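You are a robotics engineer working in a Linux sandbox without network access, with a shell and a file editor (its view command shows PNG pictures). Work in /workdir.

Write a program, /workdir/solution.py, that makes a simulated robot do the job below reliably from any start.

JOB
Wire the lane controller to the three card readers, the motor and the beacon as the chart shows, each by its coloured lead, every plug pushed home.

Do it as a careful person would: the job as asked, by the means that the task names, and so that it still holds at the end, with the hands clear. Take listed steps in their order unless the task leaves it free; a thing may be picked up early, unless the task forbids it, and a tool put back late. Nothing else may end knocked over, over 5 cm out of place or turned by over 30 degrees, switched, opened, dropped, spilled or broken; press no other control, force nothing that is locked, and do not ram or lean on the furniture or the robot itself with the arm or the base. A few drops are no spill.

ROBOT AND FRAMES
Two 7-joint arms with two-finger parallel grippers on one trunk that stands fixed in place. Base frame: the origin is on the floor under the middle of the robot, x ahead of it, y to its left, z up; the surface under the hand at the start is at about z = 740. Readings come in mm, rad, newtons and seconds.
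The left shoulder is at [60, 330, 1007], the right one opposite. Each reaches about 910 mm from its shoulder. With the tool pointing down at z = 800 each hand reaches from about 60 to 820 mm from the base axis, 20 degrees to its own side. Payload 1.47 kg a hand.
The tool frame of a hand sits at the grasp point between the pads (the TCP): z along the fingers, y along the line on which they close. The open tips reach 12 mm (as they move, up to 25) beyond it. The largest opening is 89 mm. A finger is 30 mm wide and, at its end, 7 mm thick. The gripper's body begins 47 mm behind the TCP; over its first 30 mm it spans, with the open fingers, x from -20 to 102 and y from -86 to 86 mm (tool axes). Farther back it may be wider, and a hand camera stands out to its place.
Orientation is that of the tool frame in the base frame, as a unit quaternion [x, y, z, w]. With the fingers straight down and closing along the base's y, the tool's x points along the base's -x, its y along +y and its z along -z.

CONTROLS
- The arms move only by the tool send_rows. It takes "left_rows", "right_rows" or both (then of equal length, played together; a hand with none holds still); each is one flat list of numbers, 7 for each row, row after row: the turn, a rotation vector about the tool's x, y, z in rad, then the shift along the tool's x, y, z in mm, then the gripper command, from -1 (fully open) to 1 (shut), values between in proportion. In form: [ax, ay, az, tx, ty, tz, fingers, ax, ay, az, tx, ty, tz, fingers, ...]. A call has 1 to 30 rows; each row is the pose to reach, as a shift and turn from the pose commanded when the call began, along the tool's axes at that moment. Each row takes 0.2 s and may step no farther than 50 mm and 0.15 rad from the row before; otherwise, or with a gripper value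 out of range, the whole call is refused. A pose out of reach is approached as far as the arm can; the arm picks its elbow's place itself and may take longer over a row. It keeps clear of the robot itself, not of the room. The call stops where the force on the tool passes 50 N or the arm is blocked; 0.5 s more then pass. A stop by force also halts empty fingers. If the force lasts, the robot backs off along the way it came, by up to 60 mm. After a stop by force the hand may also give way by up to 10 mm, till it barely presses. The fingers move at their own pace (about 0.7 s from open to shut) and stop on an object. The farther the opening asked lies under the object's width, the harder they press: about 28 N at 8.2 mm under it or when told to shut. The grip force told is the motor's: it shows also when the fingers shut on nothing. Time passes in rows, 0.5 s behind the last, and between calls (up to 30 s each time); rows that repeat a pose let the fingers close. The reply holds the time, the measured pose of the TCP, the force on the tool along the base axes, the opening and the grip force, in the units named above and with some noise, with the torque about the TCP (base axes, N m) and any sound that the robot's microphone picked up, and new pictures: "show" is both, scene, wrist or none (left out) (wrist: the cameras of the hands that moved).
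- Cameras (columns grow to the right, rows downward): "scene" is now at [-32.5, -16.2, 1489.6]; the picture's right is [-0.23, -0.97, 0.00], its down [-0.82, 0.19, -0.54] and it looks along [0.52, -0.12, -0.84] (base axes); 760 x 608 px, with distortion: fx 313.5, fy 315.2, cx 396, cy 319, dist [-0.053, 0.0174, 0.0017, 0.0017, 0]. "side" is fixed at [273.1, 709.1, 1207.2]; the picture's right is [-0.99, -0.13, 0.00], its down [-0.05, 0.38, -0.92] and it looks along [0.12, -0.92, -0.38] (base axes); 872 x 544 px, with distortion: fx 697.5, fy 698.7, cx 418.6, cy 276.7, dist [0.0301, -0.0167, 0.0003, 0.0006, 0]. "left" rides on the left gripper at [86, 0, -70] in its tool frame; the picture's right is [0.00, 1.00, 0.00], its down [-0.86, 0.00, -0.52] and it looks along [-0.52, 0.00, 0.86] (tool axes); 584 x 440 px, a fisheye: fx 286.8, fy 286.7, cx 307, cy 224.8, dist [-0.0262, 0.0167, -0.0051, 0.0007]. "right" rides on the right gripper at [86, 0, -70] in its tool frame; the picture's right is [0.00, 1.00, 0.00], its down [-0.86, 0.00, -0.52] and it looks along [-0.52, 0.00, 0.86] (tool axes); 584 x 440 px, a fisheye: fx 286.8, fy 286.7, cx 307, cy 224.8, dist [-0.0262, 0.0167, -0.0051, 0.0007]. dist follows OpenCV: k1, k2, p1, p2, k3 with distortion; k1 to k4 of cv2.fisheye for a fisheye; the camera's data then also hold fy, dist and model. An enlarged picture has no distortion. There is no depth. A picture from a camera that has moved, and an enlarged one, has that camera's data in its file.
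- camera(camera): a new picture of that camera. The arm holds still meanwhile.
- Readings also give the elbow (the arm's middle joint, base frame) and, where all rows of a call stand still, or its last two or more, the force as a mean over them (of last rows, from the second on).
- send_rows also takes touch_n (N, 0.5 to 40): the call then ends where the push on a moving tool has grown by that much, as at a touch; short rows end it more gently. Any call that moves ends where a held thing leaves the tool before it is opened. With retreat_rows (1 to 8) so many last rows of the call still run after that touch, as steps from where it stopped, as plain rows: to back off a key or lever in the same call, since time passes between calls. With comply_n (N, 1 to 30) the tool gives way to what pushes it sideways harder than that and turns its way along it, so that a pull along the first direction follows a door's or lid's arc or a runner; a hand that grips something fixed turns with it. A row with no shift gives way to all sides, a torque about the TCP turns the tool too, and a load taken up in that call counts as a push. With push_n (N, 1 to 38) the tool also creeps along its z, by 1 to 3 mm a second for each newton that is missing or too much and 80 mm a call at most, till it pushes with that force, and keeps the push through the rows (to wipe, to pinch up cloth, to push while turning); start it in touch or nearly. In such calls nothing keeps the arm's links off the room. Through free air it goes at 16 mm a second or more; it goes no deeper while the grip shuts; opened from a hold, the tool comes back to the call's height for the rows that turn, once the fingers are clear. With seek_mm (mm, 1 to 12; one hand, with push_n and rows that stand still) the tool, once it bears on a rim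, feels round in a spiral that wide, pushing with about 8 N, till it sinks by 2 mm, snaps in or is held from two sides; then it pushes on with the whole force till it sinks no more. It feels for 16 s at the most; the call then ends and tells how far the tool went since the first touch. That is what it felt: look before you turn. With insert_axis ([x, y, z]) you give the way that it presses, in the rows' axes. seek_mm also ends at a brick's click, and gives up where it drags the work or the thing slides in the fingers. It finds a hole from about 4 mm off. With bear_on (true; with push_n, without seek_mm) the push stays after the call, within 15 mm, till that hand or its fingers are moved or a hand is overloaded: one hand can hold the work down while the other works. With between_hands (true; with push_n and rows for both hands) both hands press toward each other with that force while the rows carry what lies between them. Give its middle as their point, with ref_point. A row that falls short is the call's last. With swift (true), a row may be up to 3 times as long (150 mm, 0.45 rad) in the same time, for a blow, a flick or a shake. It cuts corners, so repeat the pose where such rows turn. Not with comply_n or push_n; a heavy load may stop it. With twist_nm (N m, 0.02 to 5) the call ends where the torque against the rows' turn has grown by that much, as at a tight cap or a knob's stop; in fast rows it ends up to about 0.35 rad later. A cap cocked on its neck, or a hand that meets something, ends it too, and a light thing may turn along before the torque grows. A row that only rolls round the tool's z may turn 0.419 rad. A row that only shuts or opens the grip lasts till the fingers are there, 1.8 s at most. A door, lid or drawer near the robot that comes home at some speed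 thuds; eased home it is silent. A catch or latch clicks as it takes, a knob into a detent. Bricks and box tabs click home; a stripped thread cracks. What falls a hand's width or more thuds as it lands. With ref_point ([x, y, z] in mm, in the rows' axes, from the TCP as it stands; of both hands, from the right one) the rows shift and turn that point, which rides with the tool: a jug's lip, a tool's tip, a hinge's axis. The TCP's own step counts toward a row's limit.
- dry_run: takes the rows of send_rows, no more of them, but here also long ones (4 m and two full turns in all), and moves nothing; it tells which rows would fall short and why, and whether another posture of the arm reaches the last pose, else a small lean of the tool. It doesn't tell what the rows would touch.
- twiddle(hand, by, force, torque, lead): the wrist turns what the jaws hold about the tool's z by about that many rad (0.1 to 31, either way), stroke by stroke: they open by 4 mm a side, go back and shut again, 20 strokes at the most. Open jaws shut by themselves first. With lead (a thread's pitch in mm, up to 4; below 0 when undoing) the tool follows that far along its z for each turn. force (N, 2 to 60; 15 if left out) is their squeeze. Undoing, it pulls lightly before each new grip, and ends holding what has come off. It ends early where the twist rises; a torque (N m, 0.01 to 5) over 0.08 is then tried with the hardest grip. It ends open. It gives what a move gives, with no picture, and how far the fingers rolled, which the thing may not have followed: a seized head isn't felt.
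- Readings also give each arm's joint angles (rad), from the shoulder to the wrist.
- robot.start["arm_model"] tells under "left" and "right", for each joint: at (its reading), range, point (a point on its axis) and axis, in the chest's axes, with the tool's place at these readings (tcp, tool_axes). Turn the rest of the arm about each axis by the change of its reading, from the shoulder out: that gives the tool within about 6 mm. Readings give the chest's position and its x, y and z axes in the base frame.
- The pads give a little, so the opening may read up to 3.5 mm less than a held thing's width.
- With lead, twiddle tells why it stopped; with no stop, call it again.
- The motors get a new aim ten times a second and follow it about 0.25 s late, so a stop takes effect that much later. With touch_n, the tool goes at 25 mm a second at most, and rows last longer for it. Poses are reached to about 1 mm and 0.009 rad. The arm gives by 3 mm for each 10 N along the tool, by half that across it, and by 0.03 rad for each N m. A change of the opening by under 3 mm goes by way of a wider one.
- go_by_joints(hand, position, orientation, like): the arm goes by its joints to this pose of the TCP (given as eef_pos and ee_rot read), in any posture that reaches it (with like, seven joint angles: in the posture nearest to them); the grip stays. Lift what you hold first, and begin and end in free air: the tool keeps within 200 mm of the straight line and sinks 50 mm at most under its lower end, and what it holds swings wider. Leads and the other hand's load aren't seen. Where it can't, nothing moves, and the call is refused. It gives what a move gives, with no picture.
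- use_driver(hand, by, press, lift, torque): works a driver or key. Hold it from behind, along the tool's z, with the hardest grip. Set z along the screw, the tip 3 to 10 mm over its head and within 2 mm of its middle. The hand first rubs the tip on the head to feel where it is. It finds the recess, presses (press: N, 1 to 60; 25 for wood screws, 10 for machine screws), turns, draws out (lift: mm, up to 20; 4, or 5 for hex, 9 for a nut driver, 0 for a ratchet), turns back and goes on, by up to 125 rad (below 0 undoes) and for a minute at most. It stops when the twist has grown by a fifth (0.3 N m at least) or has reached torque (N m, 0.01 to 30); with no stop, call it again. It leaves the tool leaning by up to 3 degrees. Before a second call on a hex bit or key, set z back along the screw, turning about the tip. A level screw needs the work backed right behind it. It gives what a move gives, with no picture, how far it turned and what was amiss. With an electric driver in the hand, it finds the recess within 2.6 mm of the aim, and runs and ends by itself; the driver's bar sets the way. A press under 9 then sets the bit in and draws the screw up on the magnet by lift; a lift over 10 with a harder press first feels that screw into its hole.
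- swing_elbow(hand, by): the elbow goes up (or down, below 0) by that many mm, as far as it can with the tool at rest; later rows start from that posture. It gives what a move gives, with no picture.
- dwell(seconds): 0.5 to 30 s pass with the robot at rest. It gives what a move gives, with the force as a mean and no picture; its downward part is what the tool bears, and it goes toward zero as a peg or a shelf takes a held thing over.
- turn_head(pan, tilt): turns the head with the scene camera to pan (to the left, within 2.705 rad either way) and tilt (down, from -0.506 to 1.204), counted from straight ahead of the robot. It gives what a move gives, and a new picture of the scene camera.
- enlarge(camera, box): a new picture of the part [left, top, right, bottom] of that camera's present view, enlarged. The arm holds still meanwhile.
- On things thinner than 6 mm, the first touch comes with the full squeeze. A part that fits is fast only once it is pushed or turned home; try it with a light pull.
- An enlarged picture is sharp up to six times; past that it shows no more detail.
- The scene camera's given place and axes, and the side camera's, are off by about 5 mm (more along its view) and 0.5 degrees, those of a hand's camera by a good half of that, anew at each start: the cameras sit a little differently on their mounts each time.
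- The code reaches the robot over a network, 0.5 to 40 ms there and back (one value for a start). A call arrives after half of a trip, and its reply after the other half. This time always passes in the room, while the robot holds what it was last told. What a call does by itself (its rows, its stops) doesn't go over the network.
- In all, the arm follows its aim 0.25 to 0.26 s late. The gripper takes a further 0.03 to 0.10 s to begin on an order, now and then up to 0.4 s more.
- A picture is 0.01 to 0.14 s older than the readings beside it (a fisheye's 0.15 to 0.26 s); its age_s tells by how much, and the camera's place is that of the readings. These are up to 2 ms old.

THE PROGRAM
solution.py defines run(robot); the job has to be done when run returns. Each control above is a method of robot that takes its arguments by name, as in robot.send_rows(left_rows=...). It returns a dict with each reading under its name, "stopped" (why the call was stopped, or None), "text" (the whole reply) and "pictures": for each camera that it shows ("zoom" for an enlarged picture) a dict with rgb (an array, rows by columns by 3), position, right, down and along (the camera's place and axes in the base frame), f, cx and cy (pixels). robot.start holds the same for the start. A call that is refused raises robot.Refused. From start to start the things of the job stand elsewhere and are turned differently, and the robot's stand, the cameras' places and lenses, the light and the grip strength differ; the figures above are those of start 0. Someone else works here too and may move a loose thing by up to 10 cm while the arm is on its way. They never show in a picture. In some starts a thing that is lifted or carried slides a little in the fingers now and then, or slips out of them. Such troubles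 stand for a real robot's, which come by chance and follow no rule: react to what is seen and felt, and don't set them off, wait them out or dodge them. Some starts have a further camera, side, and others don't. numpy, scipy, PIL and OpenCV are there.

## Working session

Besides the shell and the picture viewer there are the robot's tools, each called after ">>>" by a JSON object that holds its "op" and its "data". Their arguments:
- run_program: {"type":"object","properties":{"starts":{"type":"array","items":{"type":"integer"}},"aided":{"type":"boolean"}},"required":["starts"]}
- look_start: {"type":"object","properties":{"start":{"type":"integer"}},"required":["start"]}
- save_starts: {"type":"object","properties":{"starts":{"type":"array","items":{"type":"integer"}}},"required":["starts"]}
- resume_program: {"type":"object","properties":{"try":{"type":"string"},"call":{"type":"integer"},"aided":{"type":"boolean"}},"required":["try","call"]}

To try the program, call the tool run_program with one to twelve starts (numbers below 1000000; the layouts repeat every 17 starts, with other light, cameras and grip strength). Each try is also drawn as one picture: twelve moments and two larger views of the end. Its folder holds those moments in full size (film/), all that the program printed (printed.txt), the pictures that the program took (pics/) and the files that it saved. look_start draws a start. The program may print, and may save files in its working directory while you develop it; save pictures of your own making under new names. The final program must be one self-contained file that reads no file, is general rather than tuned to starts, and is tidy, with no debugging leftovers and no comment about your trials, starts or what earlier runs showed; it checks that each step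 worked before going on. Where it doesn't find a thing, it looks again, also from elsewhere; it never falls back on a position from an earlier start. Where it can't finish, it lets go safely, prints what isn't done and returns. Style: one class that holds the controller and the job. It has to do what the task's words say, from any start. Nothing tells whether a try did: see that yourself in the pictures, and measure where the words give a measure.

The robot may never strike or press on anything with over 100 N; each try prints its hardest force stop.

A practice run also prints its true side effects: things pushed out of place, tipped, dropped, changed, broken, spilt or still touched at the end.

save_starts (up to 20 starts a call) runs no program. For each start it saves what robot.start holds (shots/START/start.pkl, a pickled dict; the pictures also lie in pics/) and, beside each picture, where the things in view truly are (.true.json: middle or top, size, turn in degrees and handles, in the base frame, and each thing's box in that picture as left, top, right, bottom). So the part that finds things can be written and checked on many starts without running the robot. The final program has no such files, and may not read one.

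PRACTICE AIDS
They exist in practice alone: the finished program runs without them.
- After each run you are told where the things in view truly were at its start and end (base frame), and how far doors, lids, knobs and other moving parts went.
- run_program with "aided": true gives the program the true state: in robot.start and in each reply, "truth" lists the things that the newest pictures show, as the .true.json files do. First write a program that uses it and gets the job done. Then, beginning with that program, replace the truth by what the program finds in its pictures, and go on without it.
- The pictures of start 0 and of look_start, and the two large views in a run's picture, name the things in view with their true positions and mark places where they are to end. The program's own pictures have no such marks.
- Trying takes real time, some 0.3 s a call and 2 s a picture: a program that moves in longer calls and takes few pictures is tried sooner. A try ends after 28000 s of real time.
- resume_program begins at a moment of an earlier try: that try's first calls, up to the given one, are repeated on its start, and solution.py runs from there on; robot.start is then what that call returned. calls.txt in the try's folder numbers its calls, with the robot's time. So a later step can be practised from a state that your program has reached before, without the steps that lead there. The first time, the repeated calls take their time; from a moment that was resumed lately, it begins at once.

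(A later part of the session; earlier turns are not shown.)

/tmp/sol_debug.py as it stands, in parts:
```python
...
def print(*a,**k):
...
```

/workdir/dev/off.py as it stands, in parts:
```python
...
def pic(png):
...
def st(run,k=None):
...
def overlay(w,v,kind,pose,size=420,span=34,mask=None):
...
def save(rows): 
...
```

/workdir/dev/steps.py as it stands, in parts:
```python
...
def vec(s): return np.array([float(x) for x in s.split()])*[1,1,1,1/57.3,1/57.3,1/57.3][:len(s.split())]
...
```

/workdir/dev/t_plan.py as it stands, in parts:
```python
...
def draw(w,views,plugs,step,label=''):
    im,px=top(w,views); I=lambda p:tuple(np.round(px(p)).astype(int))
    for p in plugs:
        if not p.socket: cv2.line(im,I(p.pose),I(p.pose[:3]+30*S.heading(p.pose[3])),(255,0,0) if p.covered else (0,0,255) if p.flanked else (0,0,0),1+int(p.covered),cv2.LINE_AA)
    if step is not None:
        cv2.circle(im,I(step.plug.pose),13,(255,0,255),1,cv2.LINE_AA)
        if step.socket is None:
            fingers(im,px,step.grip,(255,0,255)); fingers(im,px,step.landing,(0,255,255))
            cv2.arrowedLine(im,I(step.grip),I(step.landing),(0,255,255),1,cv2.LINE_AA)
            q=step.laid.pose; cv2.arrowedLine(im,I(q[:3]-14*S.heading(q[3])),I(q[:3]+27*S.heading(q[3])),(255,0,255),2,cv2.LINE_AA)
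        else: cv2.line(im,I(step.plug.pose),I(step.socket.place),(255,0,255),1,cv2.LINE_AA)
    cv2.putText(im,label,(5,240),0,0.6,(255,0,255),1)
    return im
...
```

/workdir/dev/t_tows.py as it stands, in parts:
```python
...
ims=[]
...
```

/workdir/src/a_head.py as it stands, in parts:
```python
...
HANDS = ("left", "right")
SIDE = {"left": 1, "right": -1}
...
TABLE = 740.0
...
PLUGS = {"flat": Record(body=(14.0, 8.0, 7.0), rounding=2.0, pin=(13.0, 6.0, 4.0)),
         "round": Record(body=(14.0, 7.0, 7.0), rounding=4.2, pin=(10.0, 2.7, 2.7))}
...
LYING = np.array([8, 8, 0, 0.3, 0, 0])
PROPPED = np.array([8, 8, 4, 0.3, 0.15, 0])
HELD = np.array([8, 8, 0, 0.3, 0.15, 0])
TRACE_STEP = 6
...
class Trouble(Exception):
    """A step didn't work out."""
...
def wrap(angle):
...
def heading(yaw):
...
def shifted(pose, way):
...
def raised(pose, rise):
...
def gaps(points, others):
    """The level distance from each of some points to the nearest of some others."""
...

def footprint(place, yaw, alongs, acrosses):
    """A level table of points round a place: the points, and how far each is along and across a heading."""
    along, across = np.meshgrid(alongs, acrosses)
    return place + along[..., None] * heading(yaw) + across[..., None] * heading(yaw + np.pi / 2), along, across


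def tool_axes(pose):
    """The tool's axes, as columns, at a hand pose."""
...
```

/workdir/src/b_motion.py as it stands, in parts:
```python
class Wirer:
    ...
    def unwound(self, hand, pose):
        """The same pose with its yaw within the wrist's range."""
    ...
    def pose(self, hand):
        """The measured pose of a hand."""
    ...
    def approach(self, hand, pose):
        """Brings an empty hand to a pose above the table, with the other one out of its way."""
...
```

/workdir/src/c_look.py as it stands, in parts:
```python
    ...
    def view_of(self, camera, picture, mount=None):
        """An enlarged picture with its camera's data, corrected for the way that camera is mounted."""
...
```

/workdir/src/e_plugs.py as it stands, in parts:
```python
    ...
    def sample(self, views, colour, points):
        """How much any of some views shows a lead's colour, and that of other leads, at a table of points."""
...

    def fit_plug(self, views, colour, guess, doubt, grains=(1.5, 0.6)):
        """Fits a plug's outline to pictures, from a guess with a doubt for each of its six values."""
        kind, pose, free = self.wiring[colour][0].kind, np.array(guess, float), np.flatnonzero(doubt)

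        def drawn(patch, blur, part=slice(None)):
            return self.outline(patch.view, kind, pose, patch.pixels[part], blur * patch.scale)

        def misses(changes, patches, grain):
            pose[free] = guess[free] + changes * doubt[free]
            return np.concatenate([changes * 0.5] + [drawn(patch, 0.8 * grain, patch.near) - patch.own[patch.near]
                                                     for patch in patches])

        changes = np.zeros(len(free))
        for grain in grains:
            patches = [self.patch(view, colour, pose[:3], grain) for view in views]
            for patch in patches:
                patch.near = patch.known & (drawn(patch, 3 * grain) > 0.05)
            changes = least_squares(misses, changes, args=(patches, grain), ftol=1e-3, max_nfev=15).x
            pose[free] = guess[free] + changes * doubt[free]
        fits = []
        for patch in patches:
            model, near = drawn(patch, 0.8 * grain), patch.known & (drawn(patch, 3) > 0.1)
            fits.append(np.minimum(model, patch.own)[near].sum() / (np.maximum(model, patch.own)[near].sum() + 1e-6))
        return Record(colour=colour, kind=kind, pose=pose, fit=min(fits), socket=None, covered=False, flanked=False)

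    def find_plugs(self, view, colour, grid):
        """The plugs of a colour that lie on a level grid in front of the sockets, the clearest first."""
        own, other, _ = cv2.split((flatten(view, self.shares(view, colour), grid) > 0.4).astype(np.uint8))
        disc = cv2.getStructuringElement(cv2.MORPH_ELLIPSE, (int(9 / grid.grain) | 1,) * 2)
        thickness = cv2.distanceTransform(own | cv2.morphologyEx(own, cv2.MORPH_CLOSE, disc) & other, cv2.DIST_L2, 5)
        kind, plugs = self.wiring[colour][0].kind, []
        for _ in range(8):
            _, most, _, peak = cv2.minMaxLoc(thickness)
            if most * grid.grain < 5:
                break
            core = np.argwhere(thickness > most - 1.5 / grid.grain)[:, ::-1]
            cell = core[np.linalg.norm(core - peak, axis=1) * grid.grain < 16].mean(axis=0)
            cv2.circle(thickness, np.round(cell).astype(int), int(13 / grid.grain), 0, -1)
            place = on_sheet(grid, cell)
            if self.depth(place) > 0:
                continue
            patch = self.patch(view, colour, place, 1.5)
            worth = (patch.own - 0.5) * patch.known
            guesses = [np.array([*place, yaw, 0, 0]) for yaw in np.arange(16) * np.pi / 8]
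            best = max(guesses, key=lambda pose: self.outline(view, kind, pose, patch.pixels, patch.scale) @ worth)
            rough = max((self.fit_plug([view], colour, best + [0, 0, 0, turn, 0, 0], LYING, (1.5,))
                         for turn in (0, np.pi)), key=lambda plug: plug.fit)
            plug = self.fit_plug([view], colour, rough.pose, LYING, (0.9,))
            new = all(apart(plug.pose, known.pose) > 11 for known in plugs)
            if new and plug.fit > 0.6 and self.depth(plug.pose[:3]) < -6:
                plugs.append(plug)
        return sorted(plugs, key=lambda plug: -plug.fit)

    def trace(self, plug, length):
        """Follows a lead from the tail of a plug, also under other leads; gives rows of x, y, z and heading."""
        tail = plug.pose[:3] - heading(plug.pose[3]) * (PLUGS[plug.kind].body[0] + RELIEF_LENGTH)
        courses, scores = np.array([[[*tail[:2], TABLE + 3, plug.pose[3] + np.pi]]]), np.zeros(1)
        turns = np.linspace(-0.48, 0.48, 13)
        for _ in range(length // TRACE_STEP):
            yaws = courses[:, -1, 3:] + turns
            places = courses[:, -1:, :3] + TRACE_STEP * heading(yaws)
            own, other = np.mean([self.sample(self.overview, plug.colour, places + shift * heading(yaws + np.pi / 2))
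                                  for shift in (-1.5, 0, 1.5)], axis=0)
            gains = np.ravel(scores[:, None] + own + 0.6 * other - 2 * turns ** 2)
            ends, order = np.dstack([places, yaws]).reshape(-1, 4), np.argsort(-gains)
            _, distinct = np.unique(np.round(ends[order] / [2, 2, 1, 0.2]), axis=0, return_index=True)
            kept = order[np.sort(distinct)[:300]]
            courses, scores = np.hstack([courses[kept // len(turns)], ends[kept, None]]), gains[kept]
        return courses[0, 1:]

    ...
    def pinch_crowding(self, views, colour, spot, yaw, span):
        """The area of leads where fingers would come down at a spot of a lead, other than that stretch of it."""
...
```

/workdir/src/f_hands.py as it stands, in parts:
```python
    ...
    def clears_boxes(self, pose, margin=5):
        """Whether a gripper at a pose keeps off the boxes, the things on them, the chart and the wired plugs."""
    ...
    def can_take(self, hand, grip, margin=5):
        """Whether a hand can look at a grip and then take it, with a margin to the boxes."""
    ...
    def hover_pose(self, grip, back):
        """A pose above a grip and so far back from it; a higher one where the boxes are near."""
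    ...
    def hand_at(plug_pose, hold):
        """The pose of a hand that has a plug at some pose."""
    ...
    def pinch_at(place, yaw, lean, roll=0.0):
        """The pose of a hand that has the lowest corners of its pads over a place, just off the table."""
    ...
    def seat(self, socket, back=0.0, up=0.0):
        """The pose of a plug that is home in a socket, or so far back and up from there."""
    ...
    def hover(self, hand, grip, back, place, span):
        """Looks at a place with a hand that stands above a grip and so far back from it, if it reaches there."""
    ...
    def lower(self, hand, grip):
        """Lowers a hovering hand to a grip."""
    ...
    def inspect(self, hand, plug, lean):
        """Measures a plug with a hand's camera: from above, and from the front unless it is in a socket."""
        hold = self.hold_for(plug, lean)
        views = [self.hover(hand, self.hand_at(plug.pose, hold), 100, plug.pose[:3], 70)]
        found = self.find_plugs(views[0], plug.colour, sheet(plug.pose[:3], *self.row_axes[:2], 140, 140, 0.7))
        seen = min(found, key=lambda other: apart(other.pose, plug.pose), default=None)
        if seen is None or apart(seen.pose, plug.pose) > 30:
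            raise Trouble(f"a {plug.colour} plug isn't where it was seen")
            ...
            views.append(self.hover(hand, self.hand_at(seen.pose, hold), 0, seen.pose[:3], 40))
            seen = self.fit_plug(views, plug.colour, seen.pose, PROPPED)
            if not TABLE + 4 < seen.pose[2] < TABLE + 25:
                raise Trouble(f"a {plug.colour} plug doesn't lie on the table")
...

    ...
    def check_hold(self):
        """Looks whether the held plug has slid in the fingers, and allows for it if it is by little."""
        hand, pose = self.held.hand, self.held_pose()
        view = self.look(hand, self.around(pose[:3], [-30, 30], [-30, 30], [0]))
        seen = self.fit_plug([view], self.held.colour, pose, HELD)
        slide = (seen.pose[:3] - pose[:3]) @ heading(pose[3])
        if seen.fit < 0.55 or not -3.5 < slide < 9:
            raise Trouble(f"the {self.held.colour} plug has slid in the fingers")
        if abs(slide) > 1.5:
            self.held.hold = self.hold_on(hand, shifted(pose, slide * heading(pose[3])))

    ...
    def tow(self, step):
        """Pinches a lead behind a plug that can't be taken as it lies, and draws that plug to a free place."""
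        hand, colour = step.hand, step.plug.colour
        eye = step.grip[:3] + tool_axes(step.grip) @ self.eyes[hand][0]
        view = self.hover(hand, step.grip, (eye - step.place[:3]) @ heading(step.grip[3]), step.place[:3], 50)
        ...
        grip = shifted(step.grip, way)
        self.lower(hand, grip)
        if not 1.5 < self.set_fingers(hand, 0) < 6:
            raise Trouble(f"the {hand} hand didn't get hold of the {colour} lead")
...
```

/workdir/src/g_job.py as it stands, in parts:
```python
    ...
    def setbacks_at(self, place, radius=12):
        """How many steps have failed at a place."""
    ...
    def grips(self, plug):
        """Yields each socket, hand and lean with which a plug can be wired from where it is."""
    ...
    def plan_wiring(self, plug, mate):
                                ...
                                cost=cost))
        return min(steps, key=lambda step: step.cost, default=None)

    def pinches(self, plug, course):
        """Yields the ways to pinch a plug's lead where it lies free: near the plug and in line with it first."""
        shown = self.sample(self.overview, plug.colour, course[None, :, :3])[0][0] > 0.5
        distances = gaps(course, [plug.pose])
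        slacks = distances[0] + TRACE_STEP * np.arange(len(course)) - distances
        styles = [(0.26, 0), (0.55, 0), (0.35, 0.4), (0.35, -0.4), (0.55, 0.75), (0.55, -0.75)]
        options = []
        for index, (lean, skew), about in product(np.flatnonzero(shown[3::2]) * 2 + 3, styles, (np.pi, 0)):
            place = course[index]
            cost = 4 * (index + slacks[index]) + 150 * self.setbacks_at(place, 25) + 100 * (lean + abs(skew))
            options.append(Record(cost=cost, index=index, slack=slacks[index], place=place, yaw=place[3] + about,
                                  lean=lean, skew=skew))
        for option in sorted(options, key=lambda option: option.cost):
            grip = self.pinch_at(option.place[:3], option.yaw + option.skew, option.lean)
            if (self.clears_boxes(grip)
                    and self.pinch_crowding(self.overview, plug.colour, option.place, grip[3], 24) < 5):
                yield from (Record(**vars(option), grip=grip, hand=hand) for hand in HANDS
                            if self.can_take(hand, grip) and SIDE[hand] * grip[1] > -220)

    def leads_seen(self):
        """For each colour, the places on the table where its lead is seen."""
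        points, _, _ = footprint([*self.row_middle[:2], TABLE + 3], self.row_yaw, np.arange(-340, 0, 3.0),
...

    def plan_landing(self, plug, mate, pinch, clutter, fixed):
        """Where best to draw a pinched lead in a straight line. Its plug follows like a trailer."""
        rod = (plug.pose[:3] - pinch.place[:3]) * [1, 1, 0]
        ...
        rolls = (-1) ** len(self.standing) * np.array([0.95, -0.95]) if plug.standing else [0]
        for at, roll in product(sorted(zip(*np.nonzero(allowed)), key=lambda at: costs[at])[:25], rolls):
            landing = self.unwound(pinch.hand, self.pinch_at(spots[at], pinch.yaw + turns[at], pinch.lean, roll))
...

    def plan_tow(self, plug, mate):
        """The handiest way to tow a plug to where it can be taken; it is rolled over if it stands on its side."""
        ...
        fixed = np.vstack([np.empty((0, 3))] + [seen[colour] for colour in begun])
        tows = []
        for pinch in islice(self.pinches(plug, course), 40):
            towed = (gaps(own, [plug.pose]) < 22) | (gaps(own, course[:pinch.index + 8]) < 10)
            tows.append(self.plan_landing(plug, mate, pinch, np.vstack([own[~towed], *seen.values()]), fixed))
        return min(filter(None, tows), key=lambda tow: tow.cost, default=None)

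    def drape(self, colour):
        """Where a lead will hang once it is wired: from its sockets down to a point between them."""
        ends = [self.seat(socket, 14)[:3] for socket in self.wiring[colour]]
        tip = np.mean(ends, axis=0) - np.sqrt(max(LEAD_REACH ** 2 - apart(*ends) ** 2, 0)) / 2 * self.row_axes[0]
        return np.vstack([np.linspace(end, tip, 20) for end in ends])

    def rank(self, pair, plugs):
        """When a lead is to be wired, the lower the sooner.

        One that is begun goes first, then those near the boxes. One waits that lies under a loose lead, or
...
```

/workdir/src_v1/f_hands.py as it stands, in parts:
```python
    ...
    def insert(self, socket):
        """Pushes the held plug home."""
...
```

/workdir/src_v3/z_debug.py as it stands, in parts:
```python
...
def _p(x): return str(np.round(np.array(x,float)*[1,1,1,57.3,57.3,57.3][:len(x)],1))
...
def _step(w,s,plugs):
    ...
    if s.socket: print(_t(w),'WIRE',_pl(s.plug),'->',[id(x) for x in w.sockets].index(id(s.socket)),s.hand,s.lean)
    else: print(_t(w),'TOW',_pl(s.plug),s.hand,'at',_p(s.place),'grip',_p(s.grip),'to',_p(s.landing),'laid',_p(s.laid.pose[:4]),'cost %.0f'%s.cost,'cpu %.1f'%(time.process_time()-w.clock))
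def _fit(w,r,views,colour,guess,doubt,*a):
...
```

View /workdir/v/t.png

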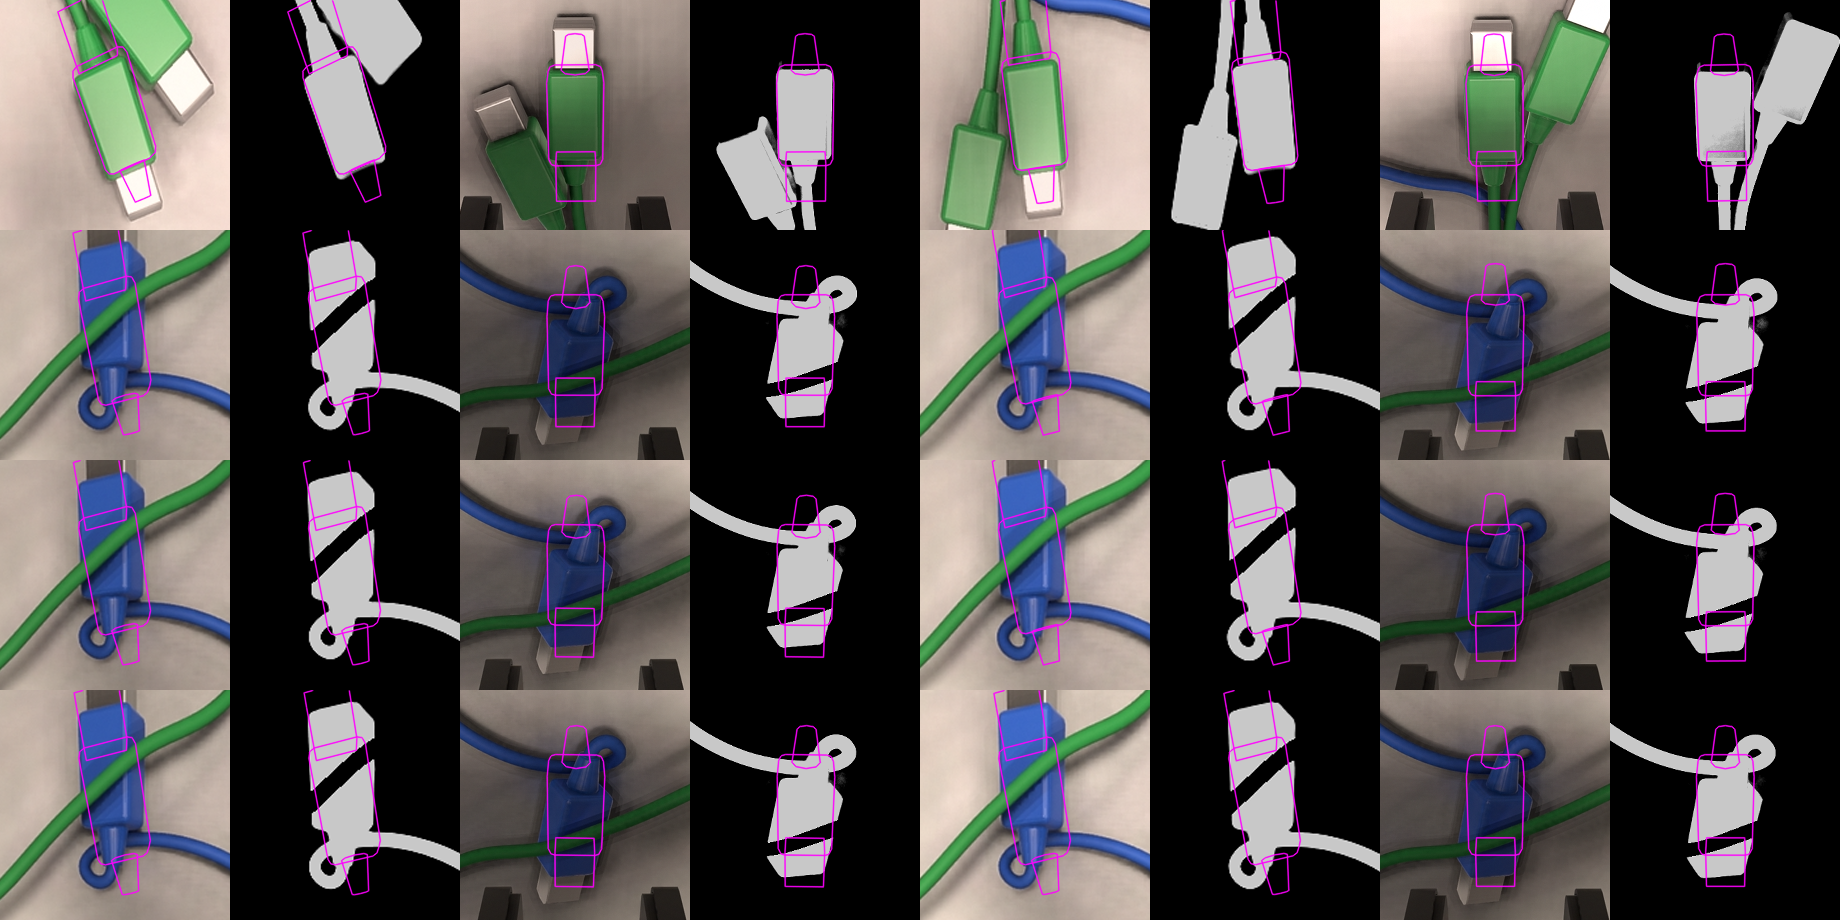

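```bash
cd /workdir && rm -f v/t.png; python3 dev/t_pin.py '017_*' '018_*' '019_*' '022_*' '023_start102*' '023_start101[245678]'
```

```text
0Traceback (most recent call last):
  File "/workdir/dev/t_pin.py", line 29, in <module>
    save([[im for r in R[i:i+4] for im in r[4:6]] for i in range(0,min(16,len(R)),4)])
    ~~~~^^^^^^^^^^^^^^^^^^^^^^^^^^^^^^^^^^^^^^^^^^^^^^^^^^^^^^^^^^^^^^^^^^^^^^^^^^^^^^
  File "/workdir/dev/off.py", line 34, in save
    W=max(sum(i.shape[1] for i in r) for r in rows)
ValueError: max() iterable argument is empty
```

View /workdir/v/t.png

```text
The path /workdir/v/t.png does not exist. Please provide a valid path.
```

```bash
cd /workdir && cat > dev/t_held.py <<'EOF'
import sys,os; sys.path.insert(0,'dev')
os.environ['OMP_NUM_THREADS']='1'; os.environ['OPENBLAS_NUM_THREADS']='1'
from steps import *
from multiprocessing import Pool
def one(run):
    out=[]
    fs=sorted(glob.glob(f'runs/{run}/state_*.pkl'))
    if not fs: return out
    w=st(run,int(fs[-1][-7:-4])); pics=sorted(glob.glob(f'runs/{run}/pics/*_zoom.png'))
    L=open(f'runs/{run}/log.txt').read().split('\n'); step=None
    for l in L:
        m=re.match(r'#(\d+) t\d+ WIRE (\w+) \[(.*?)\].*-> (\d)',l)
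        if m: step=(int(m[1]),m[2],vec(m[3]),int(m[4]),' IN ' in l); continue
        if ' TOW ' in l: step=None
        if step and l.startswith('   held'):
            z=[(i,c,k) for i,(k,c) in enumerate(w.zooms) if k>step[0] and c!='scene'][2]
            s=w.sockets[step[3]]; g=w.seat(s,S.PLUGS[s.kind].pin[0]+19,24); v=w.view_of(z[1],pic(pics[z[0]]))
            a=w.fit_plug([v],step[1],g,S.HELD)
            P,_,_=S.footprint(a.pose[:3],a.pose[3],np.arange(17,23.),np.arange(-1,2.))
            out.append((w.sample([v],step[1],P)[0].mean(),run,z[2],step[1],overlay(w,v,s.kind,a.pose,230),overlay(w,v,s.kind,a.pose,230,mask=step[1]),a.fit))
    return out
if __name__=='__main__':
    runs=[os.path.basename(r) for a in sys.argv[1:] for r in sorted(glob.glob('runs/'+a))]
    with Pool(2) as p: R=sorted(sum(p.map(one,runs,1),[]),key=lambda x:-x[0])
    print(len(R)); R=R[:8]+sorted(R,key=lambda r:r[6])[:4]
    for r in R: print('%.2f fit %.2f'%(r[0],r[6]),*r[1:4])
    save([[im for r in R[i:i+4] for im in r[4:6]] for i in range(0,len(R),4)])
EOF
rm -f v/t.png; python3 dev/t_held.py '017_*' '018_*' '019_*' '022_*' '023_*'
```

```text
385
1.00 fit 0.73 023_start1019 110 blue
1.00 fit 0.76 023_start1020 194 blue
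0.00 fit 0.89 017_start17 60 yellow
0.00 fit 0.91 017_start17 95 yellow
0.00 fit 0.85 017_start17 117 red
0.00 fit 0.86 017_start17 137 red
0.00 fit 0.87 017_start17 158 orange
0.00 fit 0.89 017_start17 178 orange
0.00 fit 0.66 018_start22 861 green
0.00 fit 0.67 022_start1004 271 green
0.00 fit 0.68 019_start35 275 green
0.00 fit 0.71 023_start1019 341 green
```

View /workdir/v/t.png

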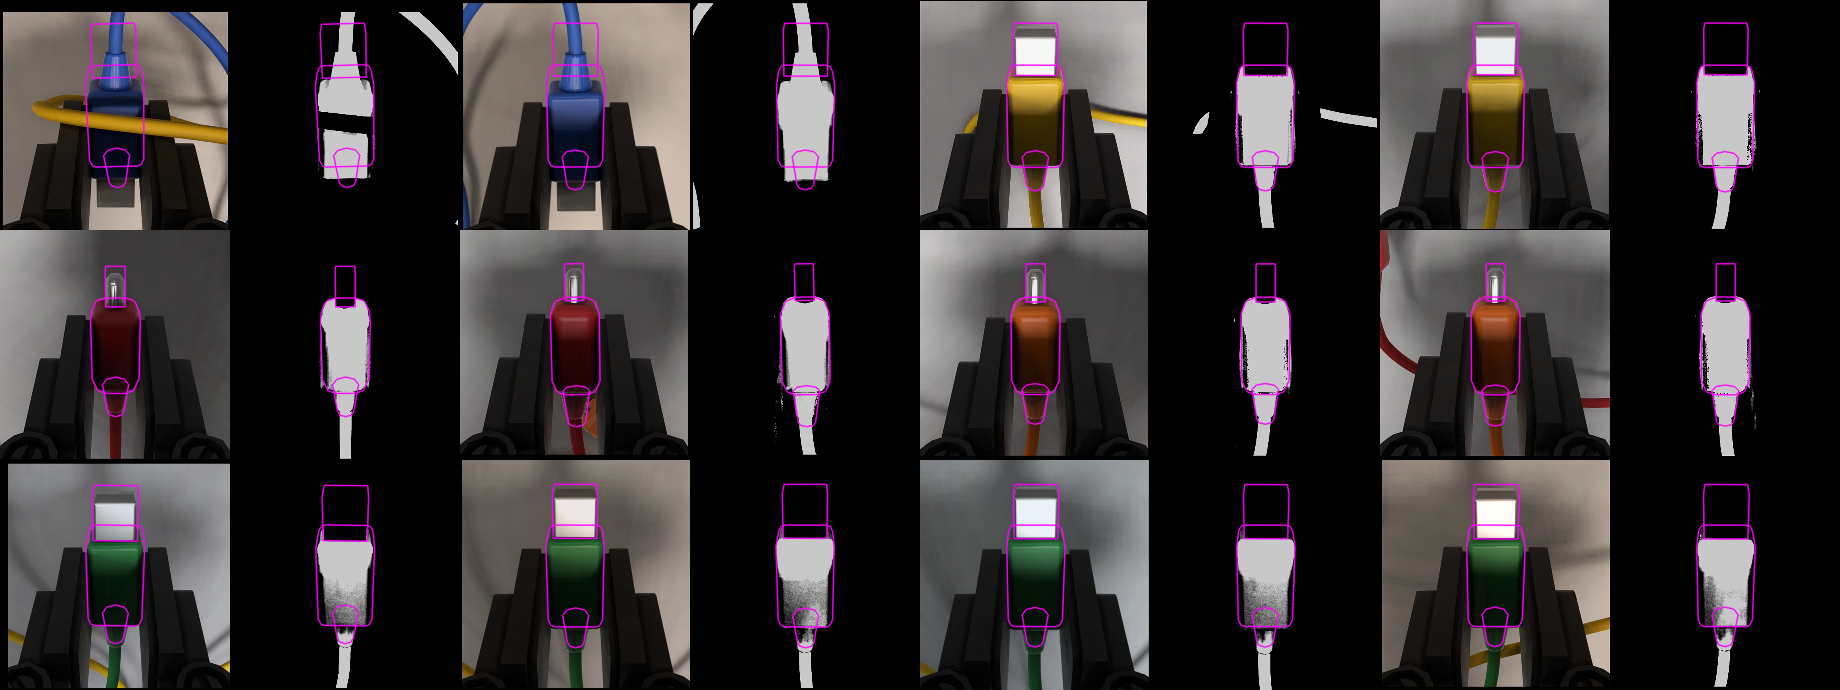

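```bash
cd /workdir && python3 - <<'EOF'
def sub(p,a,b):
    s=open(p).read(); assert s.count(a)==1,(p,a,s.count(a)); open(p,'w').write(s.replace(a,b))
e='src/e_plugs.py'; f='src/f_hands.py'; g='src/g_job.py'
sub(e,'''    def find_plugs(self''','''    def fit_either_way(self, views, colour, guess, doubt, grains):
        """Fits a plug as it was guessed and turned about, and gives the better fit."""
        fits = (self.fit_plug(views, colour, guess + [0, 0, 0, turn, 0, 0], doubt, grains) for turn in (0, np.pi))
        return max(fits, key=lambda plug: plug.fit)

    def find_plugs(self''')
sub(e,'''            rough = max((self.fit_plug([view], colour, best + [0, 0, 0, turn, 0, 0], LYING, (1.5,))
                         for turn in (0, np.pi)), key=lambda plug: plug.fit)
''','''            rough = self.fit_either_way([view], colour, best, LYING, (1.5,))
''')
sub(e,"def fit_plug(self, views, colour, guess, doubt, grains=(1.5, 0.6)):","def fit_plug(self, views, colour, guess, doubt, grains):")
sub(e,'''        courses, scores = np.array([[[*tail[:2], TABLE + 3, plug.pose[3] + np.pi]]]), np.zeros(1)
        turns = np.linspace(-0.48, 0.48, 13)
''','''        kinks, turns = np.linspace(-2.4, 2.4, 7), np.linspace(-0.48, 0.48, 13)
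        courses = np.array([[[*tail[:2], TABLE + 3, plug.pose[3] + np.pi + kink]] for kink in kinks])
        scores = -2 * np.abs(kinks)
''')
sub(f,'''            seen = self.fit_plug(views, plug.colour, seen.pose, PROPPED)
''','''            seen = self.fit_either_way(views, plug.colour, seen.pose, PROPPED, (1.5, 0.6))
            if abs(wrap(seen.pose[3] - self.pose(hand)[3])) > 1:
                self.approach(hand, self.hover_pose(self.hand_at(seen.pose, hold), 0))
''')
sub(f,'''        """Looks whether the held plug has slid in the fingers, and allows for it if it is by little."""''',
'''        """Looks whether the held plug has its bare pin ahead. A small slide in the fingers is allowed for."""''')
sub(f,'''        seen = self.fit_plug([view], self.held.colour, pose, HELD)
        slide = (seen.pose[:3] - pose[:3]) @ heading(pose[3])
        if seen.fit < 0.55 or not -3.5 < slide < 9:
            raise Trouble(f"the {self.held.colour} plug has slid in the fingers")
''','''        seen = self.fit_plug([view], self.held.colour, pose, HELD, (1.5, 0.6))
        slide = (seen.pose[:3] - pose[:3]) @ heading(pose[3])
        pin, _, _ = footprint(seen.pose[:3], seen.pose[3], np.arange(17, 23), [-1, 0, 1])
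        if seen.fit < 0.45 or not -3.5 < slide < 9 or self.sample([view], seen.colour, pin)[0].mean() > 0.5:
            raise Trouble(f"the {self.held.colour} plug doesn't sit right in the fingers")
''')
EOF
grep -n "fit_plug" src/[a-g]*.py | cut -c1-150
```

```text
src/e_plugs.py:37:    def fit_plug(self, views, colour, guess, doubt, grains):
src/e_plugs.py:64:        fits = (self.fit_plug(views, colour, guess + [0, 0, 0, turn, 0, 0], doubt, grains) for turn in (0, np.pi))
src/e_plugs.py:88:            plug = self.fit_plug([view], colour, rough.pose, LYING, (0.9,))
src/f_hands.py:134:        seen = self.fit_plug([view], self.held.colour, pose, HELD, (1.5, 0.6))
src/g_job.py:9:                plug = self.fit_plug([view], colour, self.seat(socket, 3), LYING, (1.5, 0.9))
```

```bash
cd /workdir && python3 - <<'EOF'
def sub(p,a,b):
    s=open(p).read(); assert s.count(a)==1,(p,a,s.count(a)); open(p,'w').write(s.replace(a,b))
e='src/e_plugs.py'; f='src/f_hands.py'; g='src/g_job.py'
s=open(g).read()
old=s[s.index('    def pinches'):s.index('    def leads_seen')]
new='''    def pinches(self, plug, course):
        """Yields the ways to pinch a plug's lead: first where it lies free, near the plug and in line with it."""
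        shown = self.sample(self.overview, plug.colour, course[None, :, :3])[0][0] > 0.5
        distances = gaps(course, [plug.pose])
        slacks = distances[0] + TRACE_STEP * np.arange(len(course)) - distances
        styles = [(0.26, 0), (0.55, 0), (0.35, 0.4), (0.35, -0.4), (0.55, 0.75), (0.55, -0.75)]
        options = []
        for index, (lean, skew), about in product(np.flatnonzero(shown[3::2]) * 2 + 3, styles, (np.pi, 0)):
            place, yaw = course[index], course[index, 3] + about
            grip = self.pinch_at(place[:3], yaw + skew, lean)
            crowding = self.pinch_crowding(self.overview, plug.colour, place, grip[3], 24)
            cost = (4 * (index + slacks[index]) + 150 * self.setbacks_at(place, 25) + 100 * (lean + abs(skew))
                    + (crowding >= 5) * (600 + 5 * crowding))
            if crowding < 80 and self.clears_boxes(grip):
                options.append(Record(cost=cost, index=index, slack=slacks[index], place=place, yaw=yaw, lean=lean,
                                      grip=grip, crowding=crowding))
        for option, hand in product(sorted(options, key=lambda option: option.cost), HANDS):
            if self.can_take(hand, option.grip) and SIDE[hand] * option.grip[1] > -220:
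                yield Record(**vars(option), hand=hand)

'''
sub(g,old,new)
s=open(g).read()
old=s[s.index("        for at, roll in product(sorted(zip"):s.index('    def plan_tow')]
new='''        tows = []
        for at, roll in product(sorted(zip(*np.nonzero(allowed)), key=lambda at: costs[at])[:25], rolls):
            landing = self.unwound(pinch.hand, self.pinch_at(spots[at], pinch.yaw + turns[at], pinch.lean, roll))
            way = np.linspace(self.unwound(pinch.hand, pinch.grip), landing, 6)
            if (abs(way[-1, 3] - way[0, 3]) < 2.6 and self.can_take(pinch.hand, landing)
                    and all(self.clears_boxes(raised(pose, 20)) for pose in way)):
                laid = Record(**{**vars(plug), "pose": np.array([*places[at], plug.pose[3] + turns[at], 0, 0])})
                enough = any(self.grips(laid))
                tows.append(Record(action=self.tow, plug=plug, place=pinch.place, hand=pinch.hand, socket=None,
                                   pinch=pinch, landing=landing, cost=pinch.cost + costs[at] + 500 * (not enough)))
                if enough:
                    break
        return cheapest(tows)

'''
sub(g,old,new)
sub(g,"        return min(filter(None, tows), key=lambda tow: tow.cost, default=None)","        return cheapest(tows)")
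sub(g,"        return min(steps, key=lambda step: step.cost, default=None)","        return cheapest(steps)")
sub(g,'''        """Where best to draw a pinched lead in a straight line. Its plug follows like a trailer."""''',
'''        """Where best to draw a pinched lead straight to, so that its plug, following like a trailer, can be taken."""''')
sub('src/a_head.py','''def footprint(''','''def cheapest(steps):
    """The step with the lowest cost among some steps and Nones, if there is any."""
    return min(filter(None, steps), key=lambda step: step.cost, default=None)


def footprint(''')
s=open(f).read()
old=s[s.index('        hand, colour = step.hand, step.plug.colour\n        eye'):s.index('        self.lower(hand, grip)\n        if not 1.5')]
new='''        hand, colour, grip = step.hand, step.plug.colour, step.pinch.grip
        eye = grip[:3] + tool_axes(grip) @ self.eyes[hand][0]
        view = self.hover(hand, grip, (eye - step.place[:3]) @ heading(grip[3]), step.place[:3], 50)
        points, _, across = footprint(step.place[:3], step.place[3], np.arange(-5, 6), np.arange(-16, 16.1, 0.5))
        cover = np.convolve(self.sample([view], colour, points)[0].mean(axis=1), np.ones(7) / 7, "same")
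        best = np.argmax(cover - 0.02 * np.abs(across[:, 0]))
        way = points[best].mean(axis=0) - step.place[:3]
        crowding = self.pinch_crowding([view], colour, shifted(step.place, way), grip[3], 20)
        if cover[best] < 0.55 or crowding > step.pinch.crowding + 10:
            raise Trouble(f"the {colour} lead doesn't lie free where it was to be pinched")
        grip = shifted(grip, way)
'''
sub(f,old,new)
sub('src/z_debug.py',"'grip',_p(s.grip),'to',_p(s.landing),'laid',_p(s.laid.pose[:4]),","'grip',_p(s.pinch.grip),'to',_p(s.landing),'crowd',s.pinch.crowding,")
s=open('dev/t_plan.py').read()
s=s.replace('step.grip','step.pinch.grip').replace("            q=step.laid.pose; cv2.arrowedLine(im,I(q[:3]-14*S.heading(q[3])),I(q[:3]+27*S.heading(q[3])),(255,0,255),2,cv2.LINE_AA)\n","")
open('dev/t_plan.py','w').write(s)
EOF
sed -n 40,60p dev/steps.py; ./build.sh z_debug; rm -f v/t.png; time python3 dev/t_tows.py 023_start1016:2,8,13:yellow 023_start1020:15,18:blue 023_start1019:12,30:blue 023_start1013:15:green | sed 's/np.int64//g'
```

```text
        for l in L:
            if l.startswith(f'#{k} ') and (' TOW ' in l or ' WIRE ' in l):
                V=[vec(s) for s in re.findall(r'\[([^\]]*)\]',l)]
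                cv2.circle(im,I(V[0]),13,(255,0,255),1,cv2.LINE_AA)
                if ' TOW ' in l:
                    fingers(im,px,V[2],(255,0,255)); fingers(im,px,V[3],(0,255,255)); cv2.arrowedLine(im,I(V[2]),I(V[3]),(0,255,255),1,cv2.LINE_AA)
        cv2.putText(im,f'{i} #{k}',(5,240),0,0.6,(255,0,255),1); ims.append(im)
    save([ims[i:i+3] for i in range(0,len(ims),3)])
023_start1016 2 [600.19 -15.29] pinches [(41), (43), (45), (47)] 1105
023_start1016 8 [599.76 -13.99] pinches [] None
023_start1016 13 [599.51 -13.93] pinches [] None
023_start1020 15 [481.01 192.68] pinches [(9), (11), (13), (15), (17), (19), (21), (23), (25), (27), (29), (31), (33), (35), (37), (39), (41), (43), (45), (47), (49)] 262
023_start1020 18 [473.44 186.96] pinches [(3), (5), (7), (9), (13), (15), (17), (19), (21), (23), (25), (27), (29), (31), (33), (35), (37), (39), (41), (43), (45), (47), (49)] 298
023_start1019 12 [540.33  60.34] pinches [(7)] 1047
023_start1019 30 [544.65  57.03] pinches [] None
real	0m19.566s
user	0m18.817s
sys	0m0.981s
```

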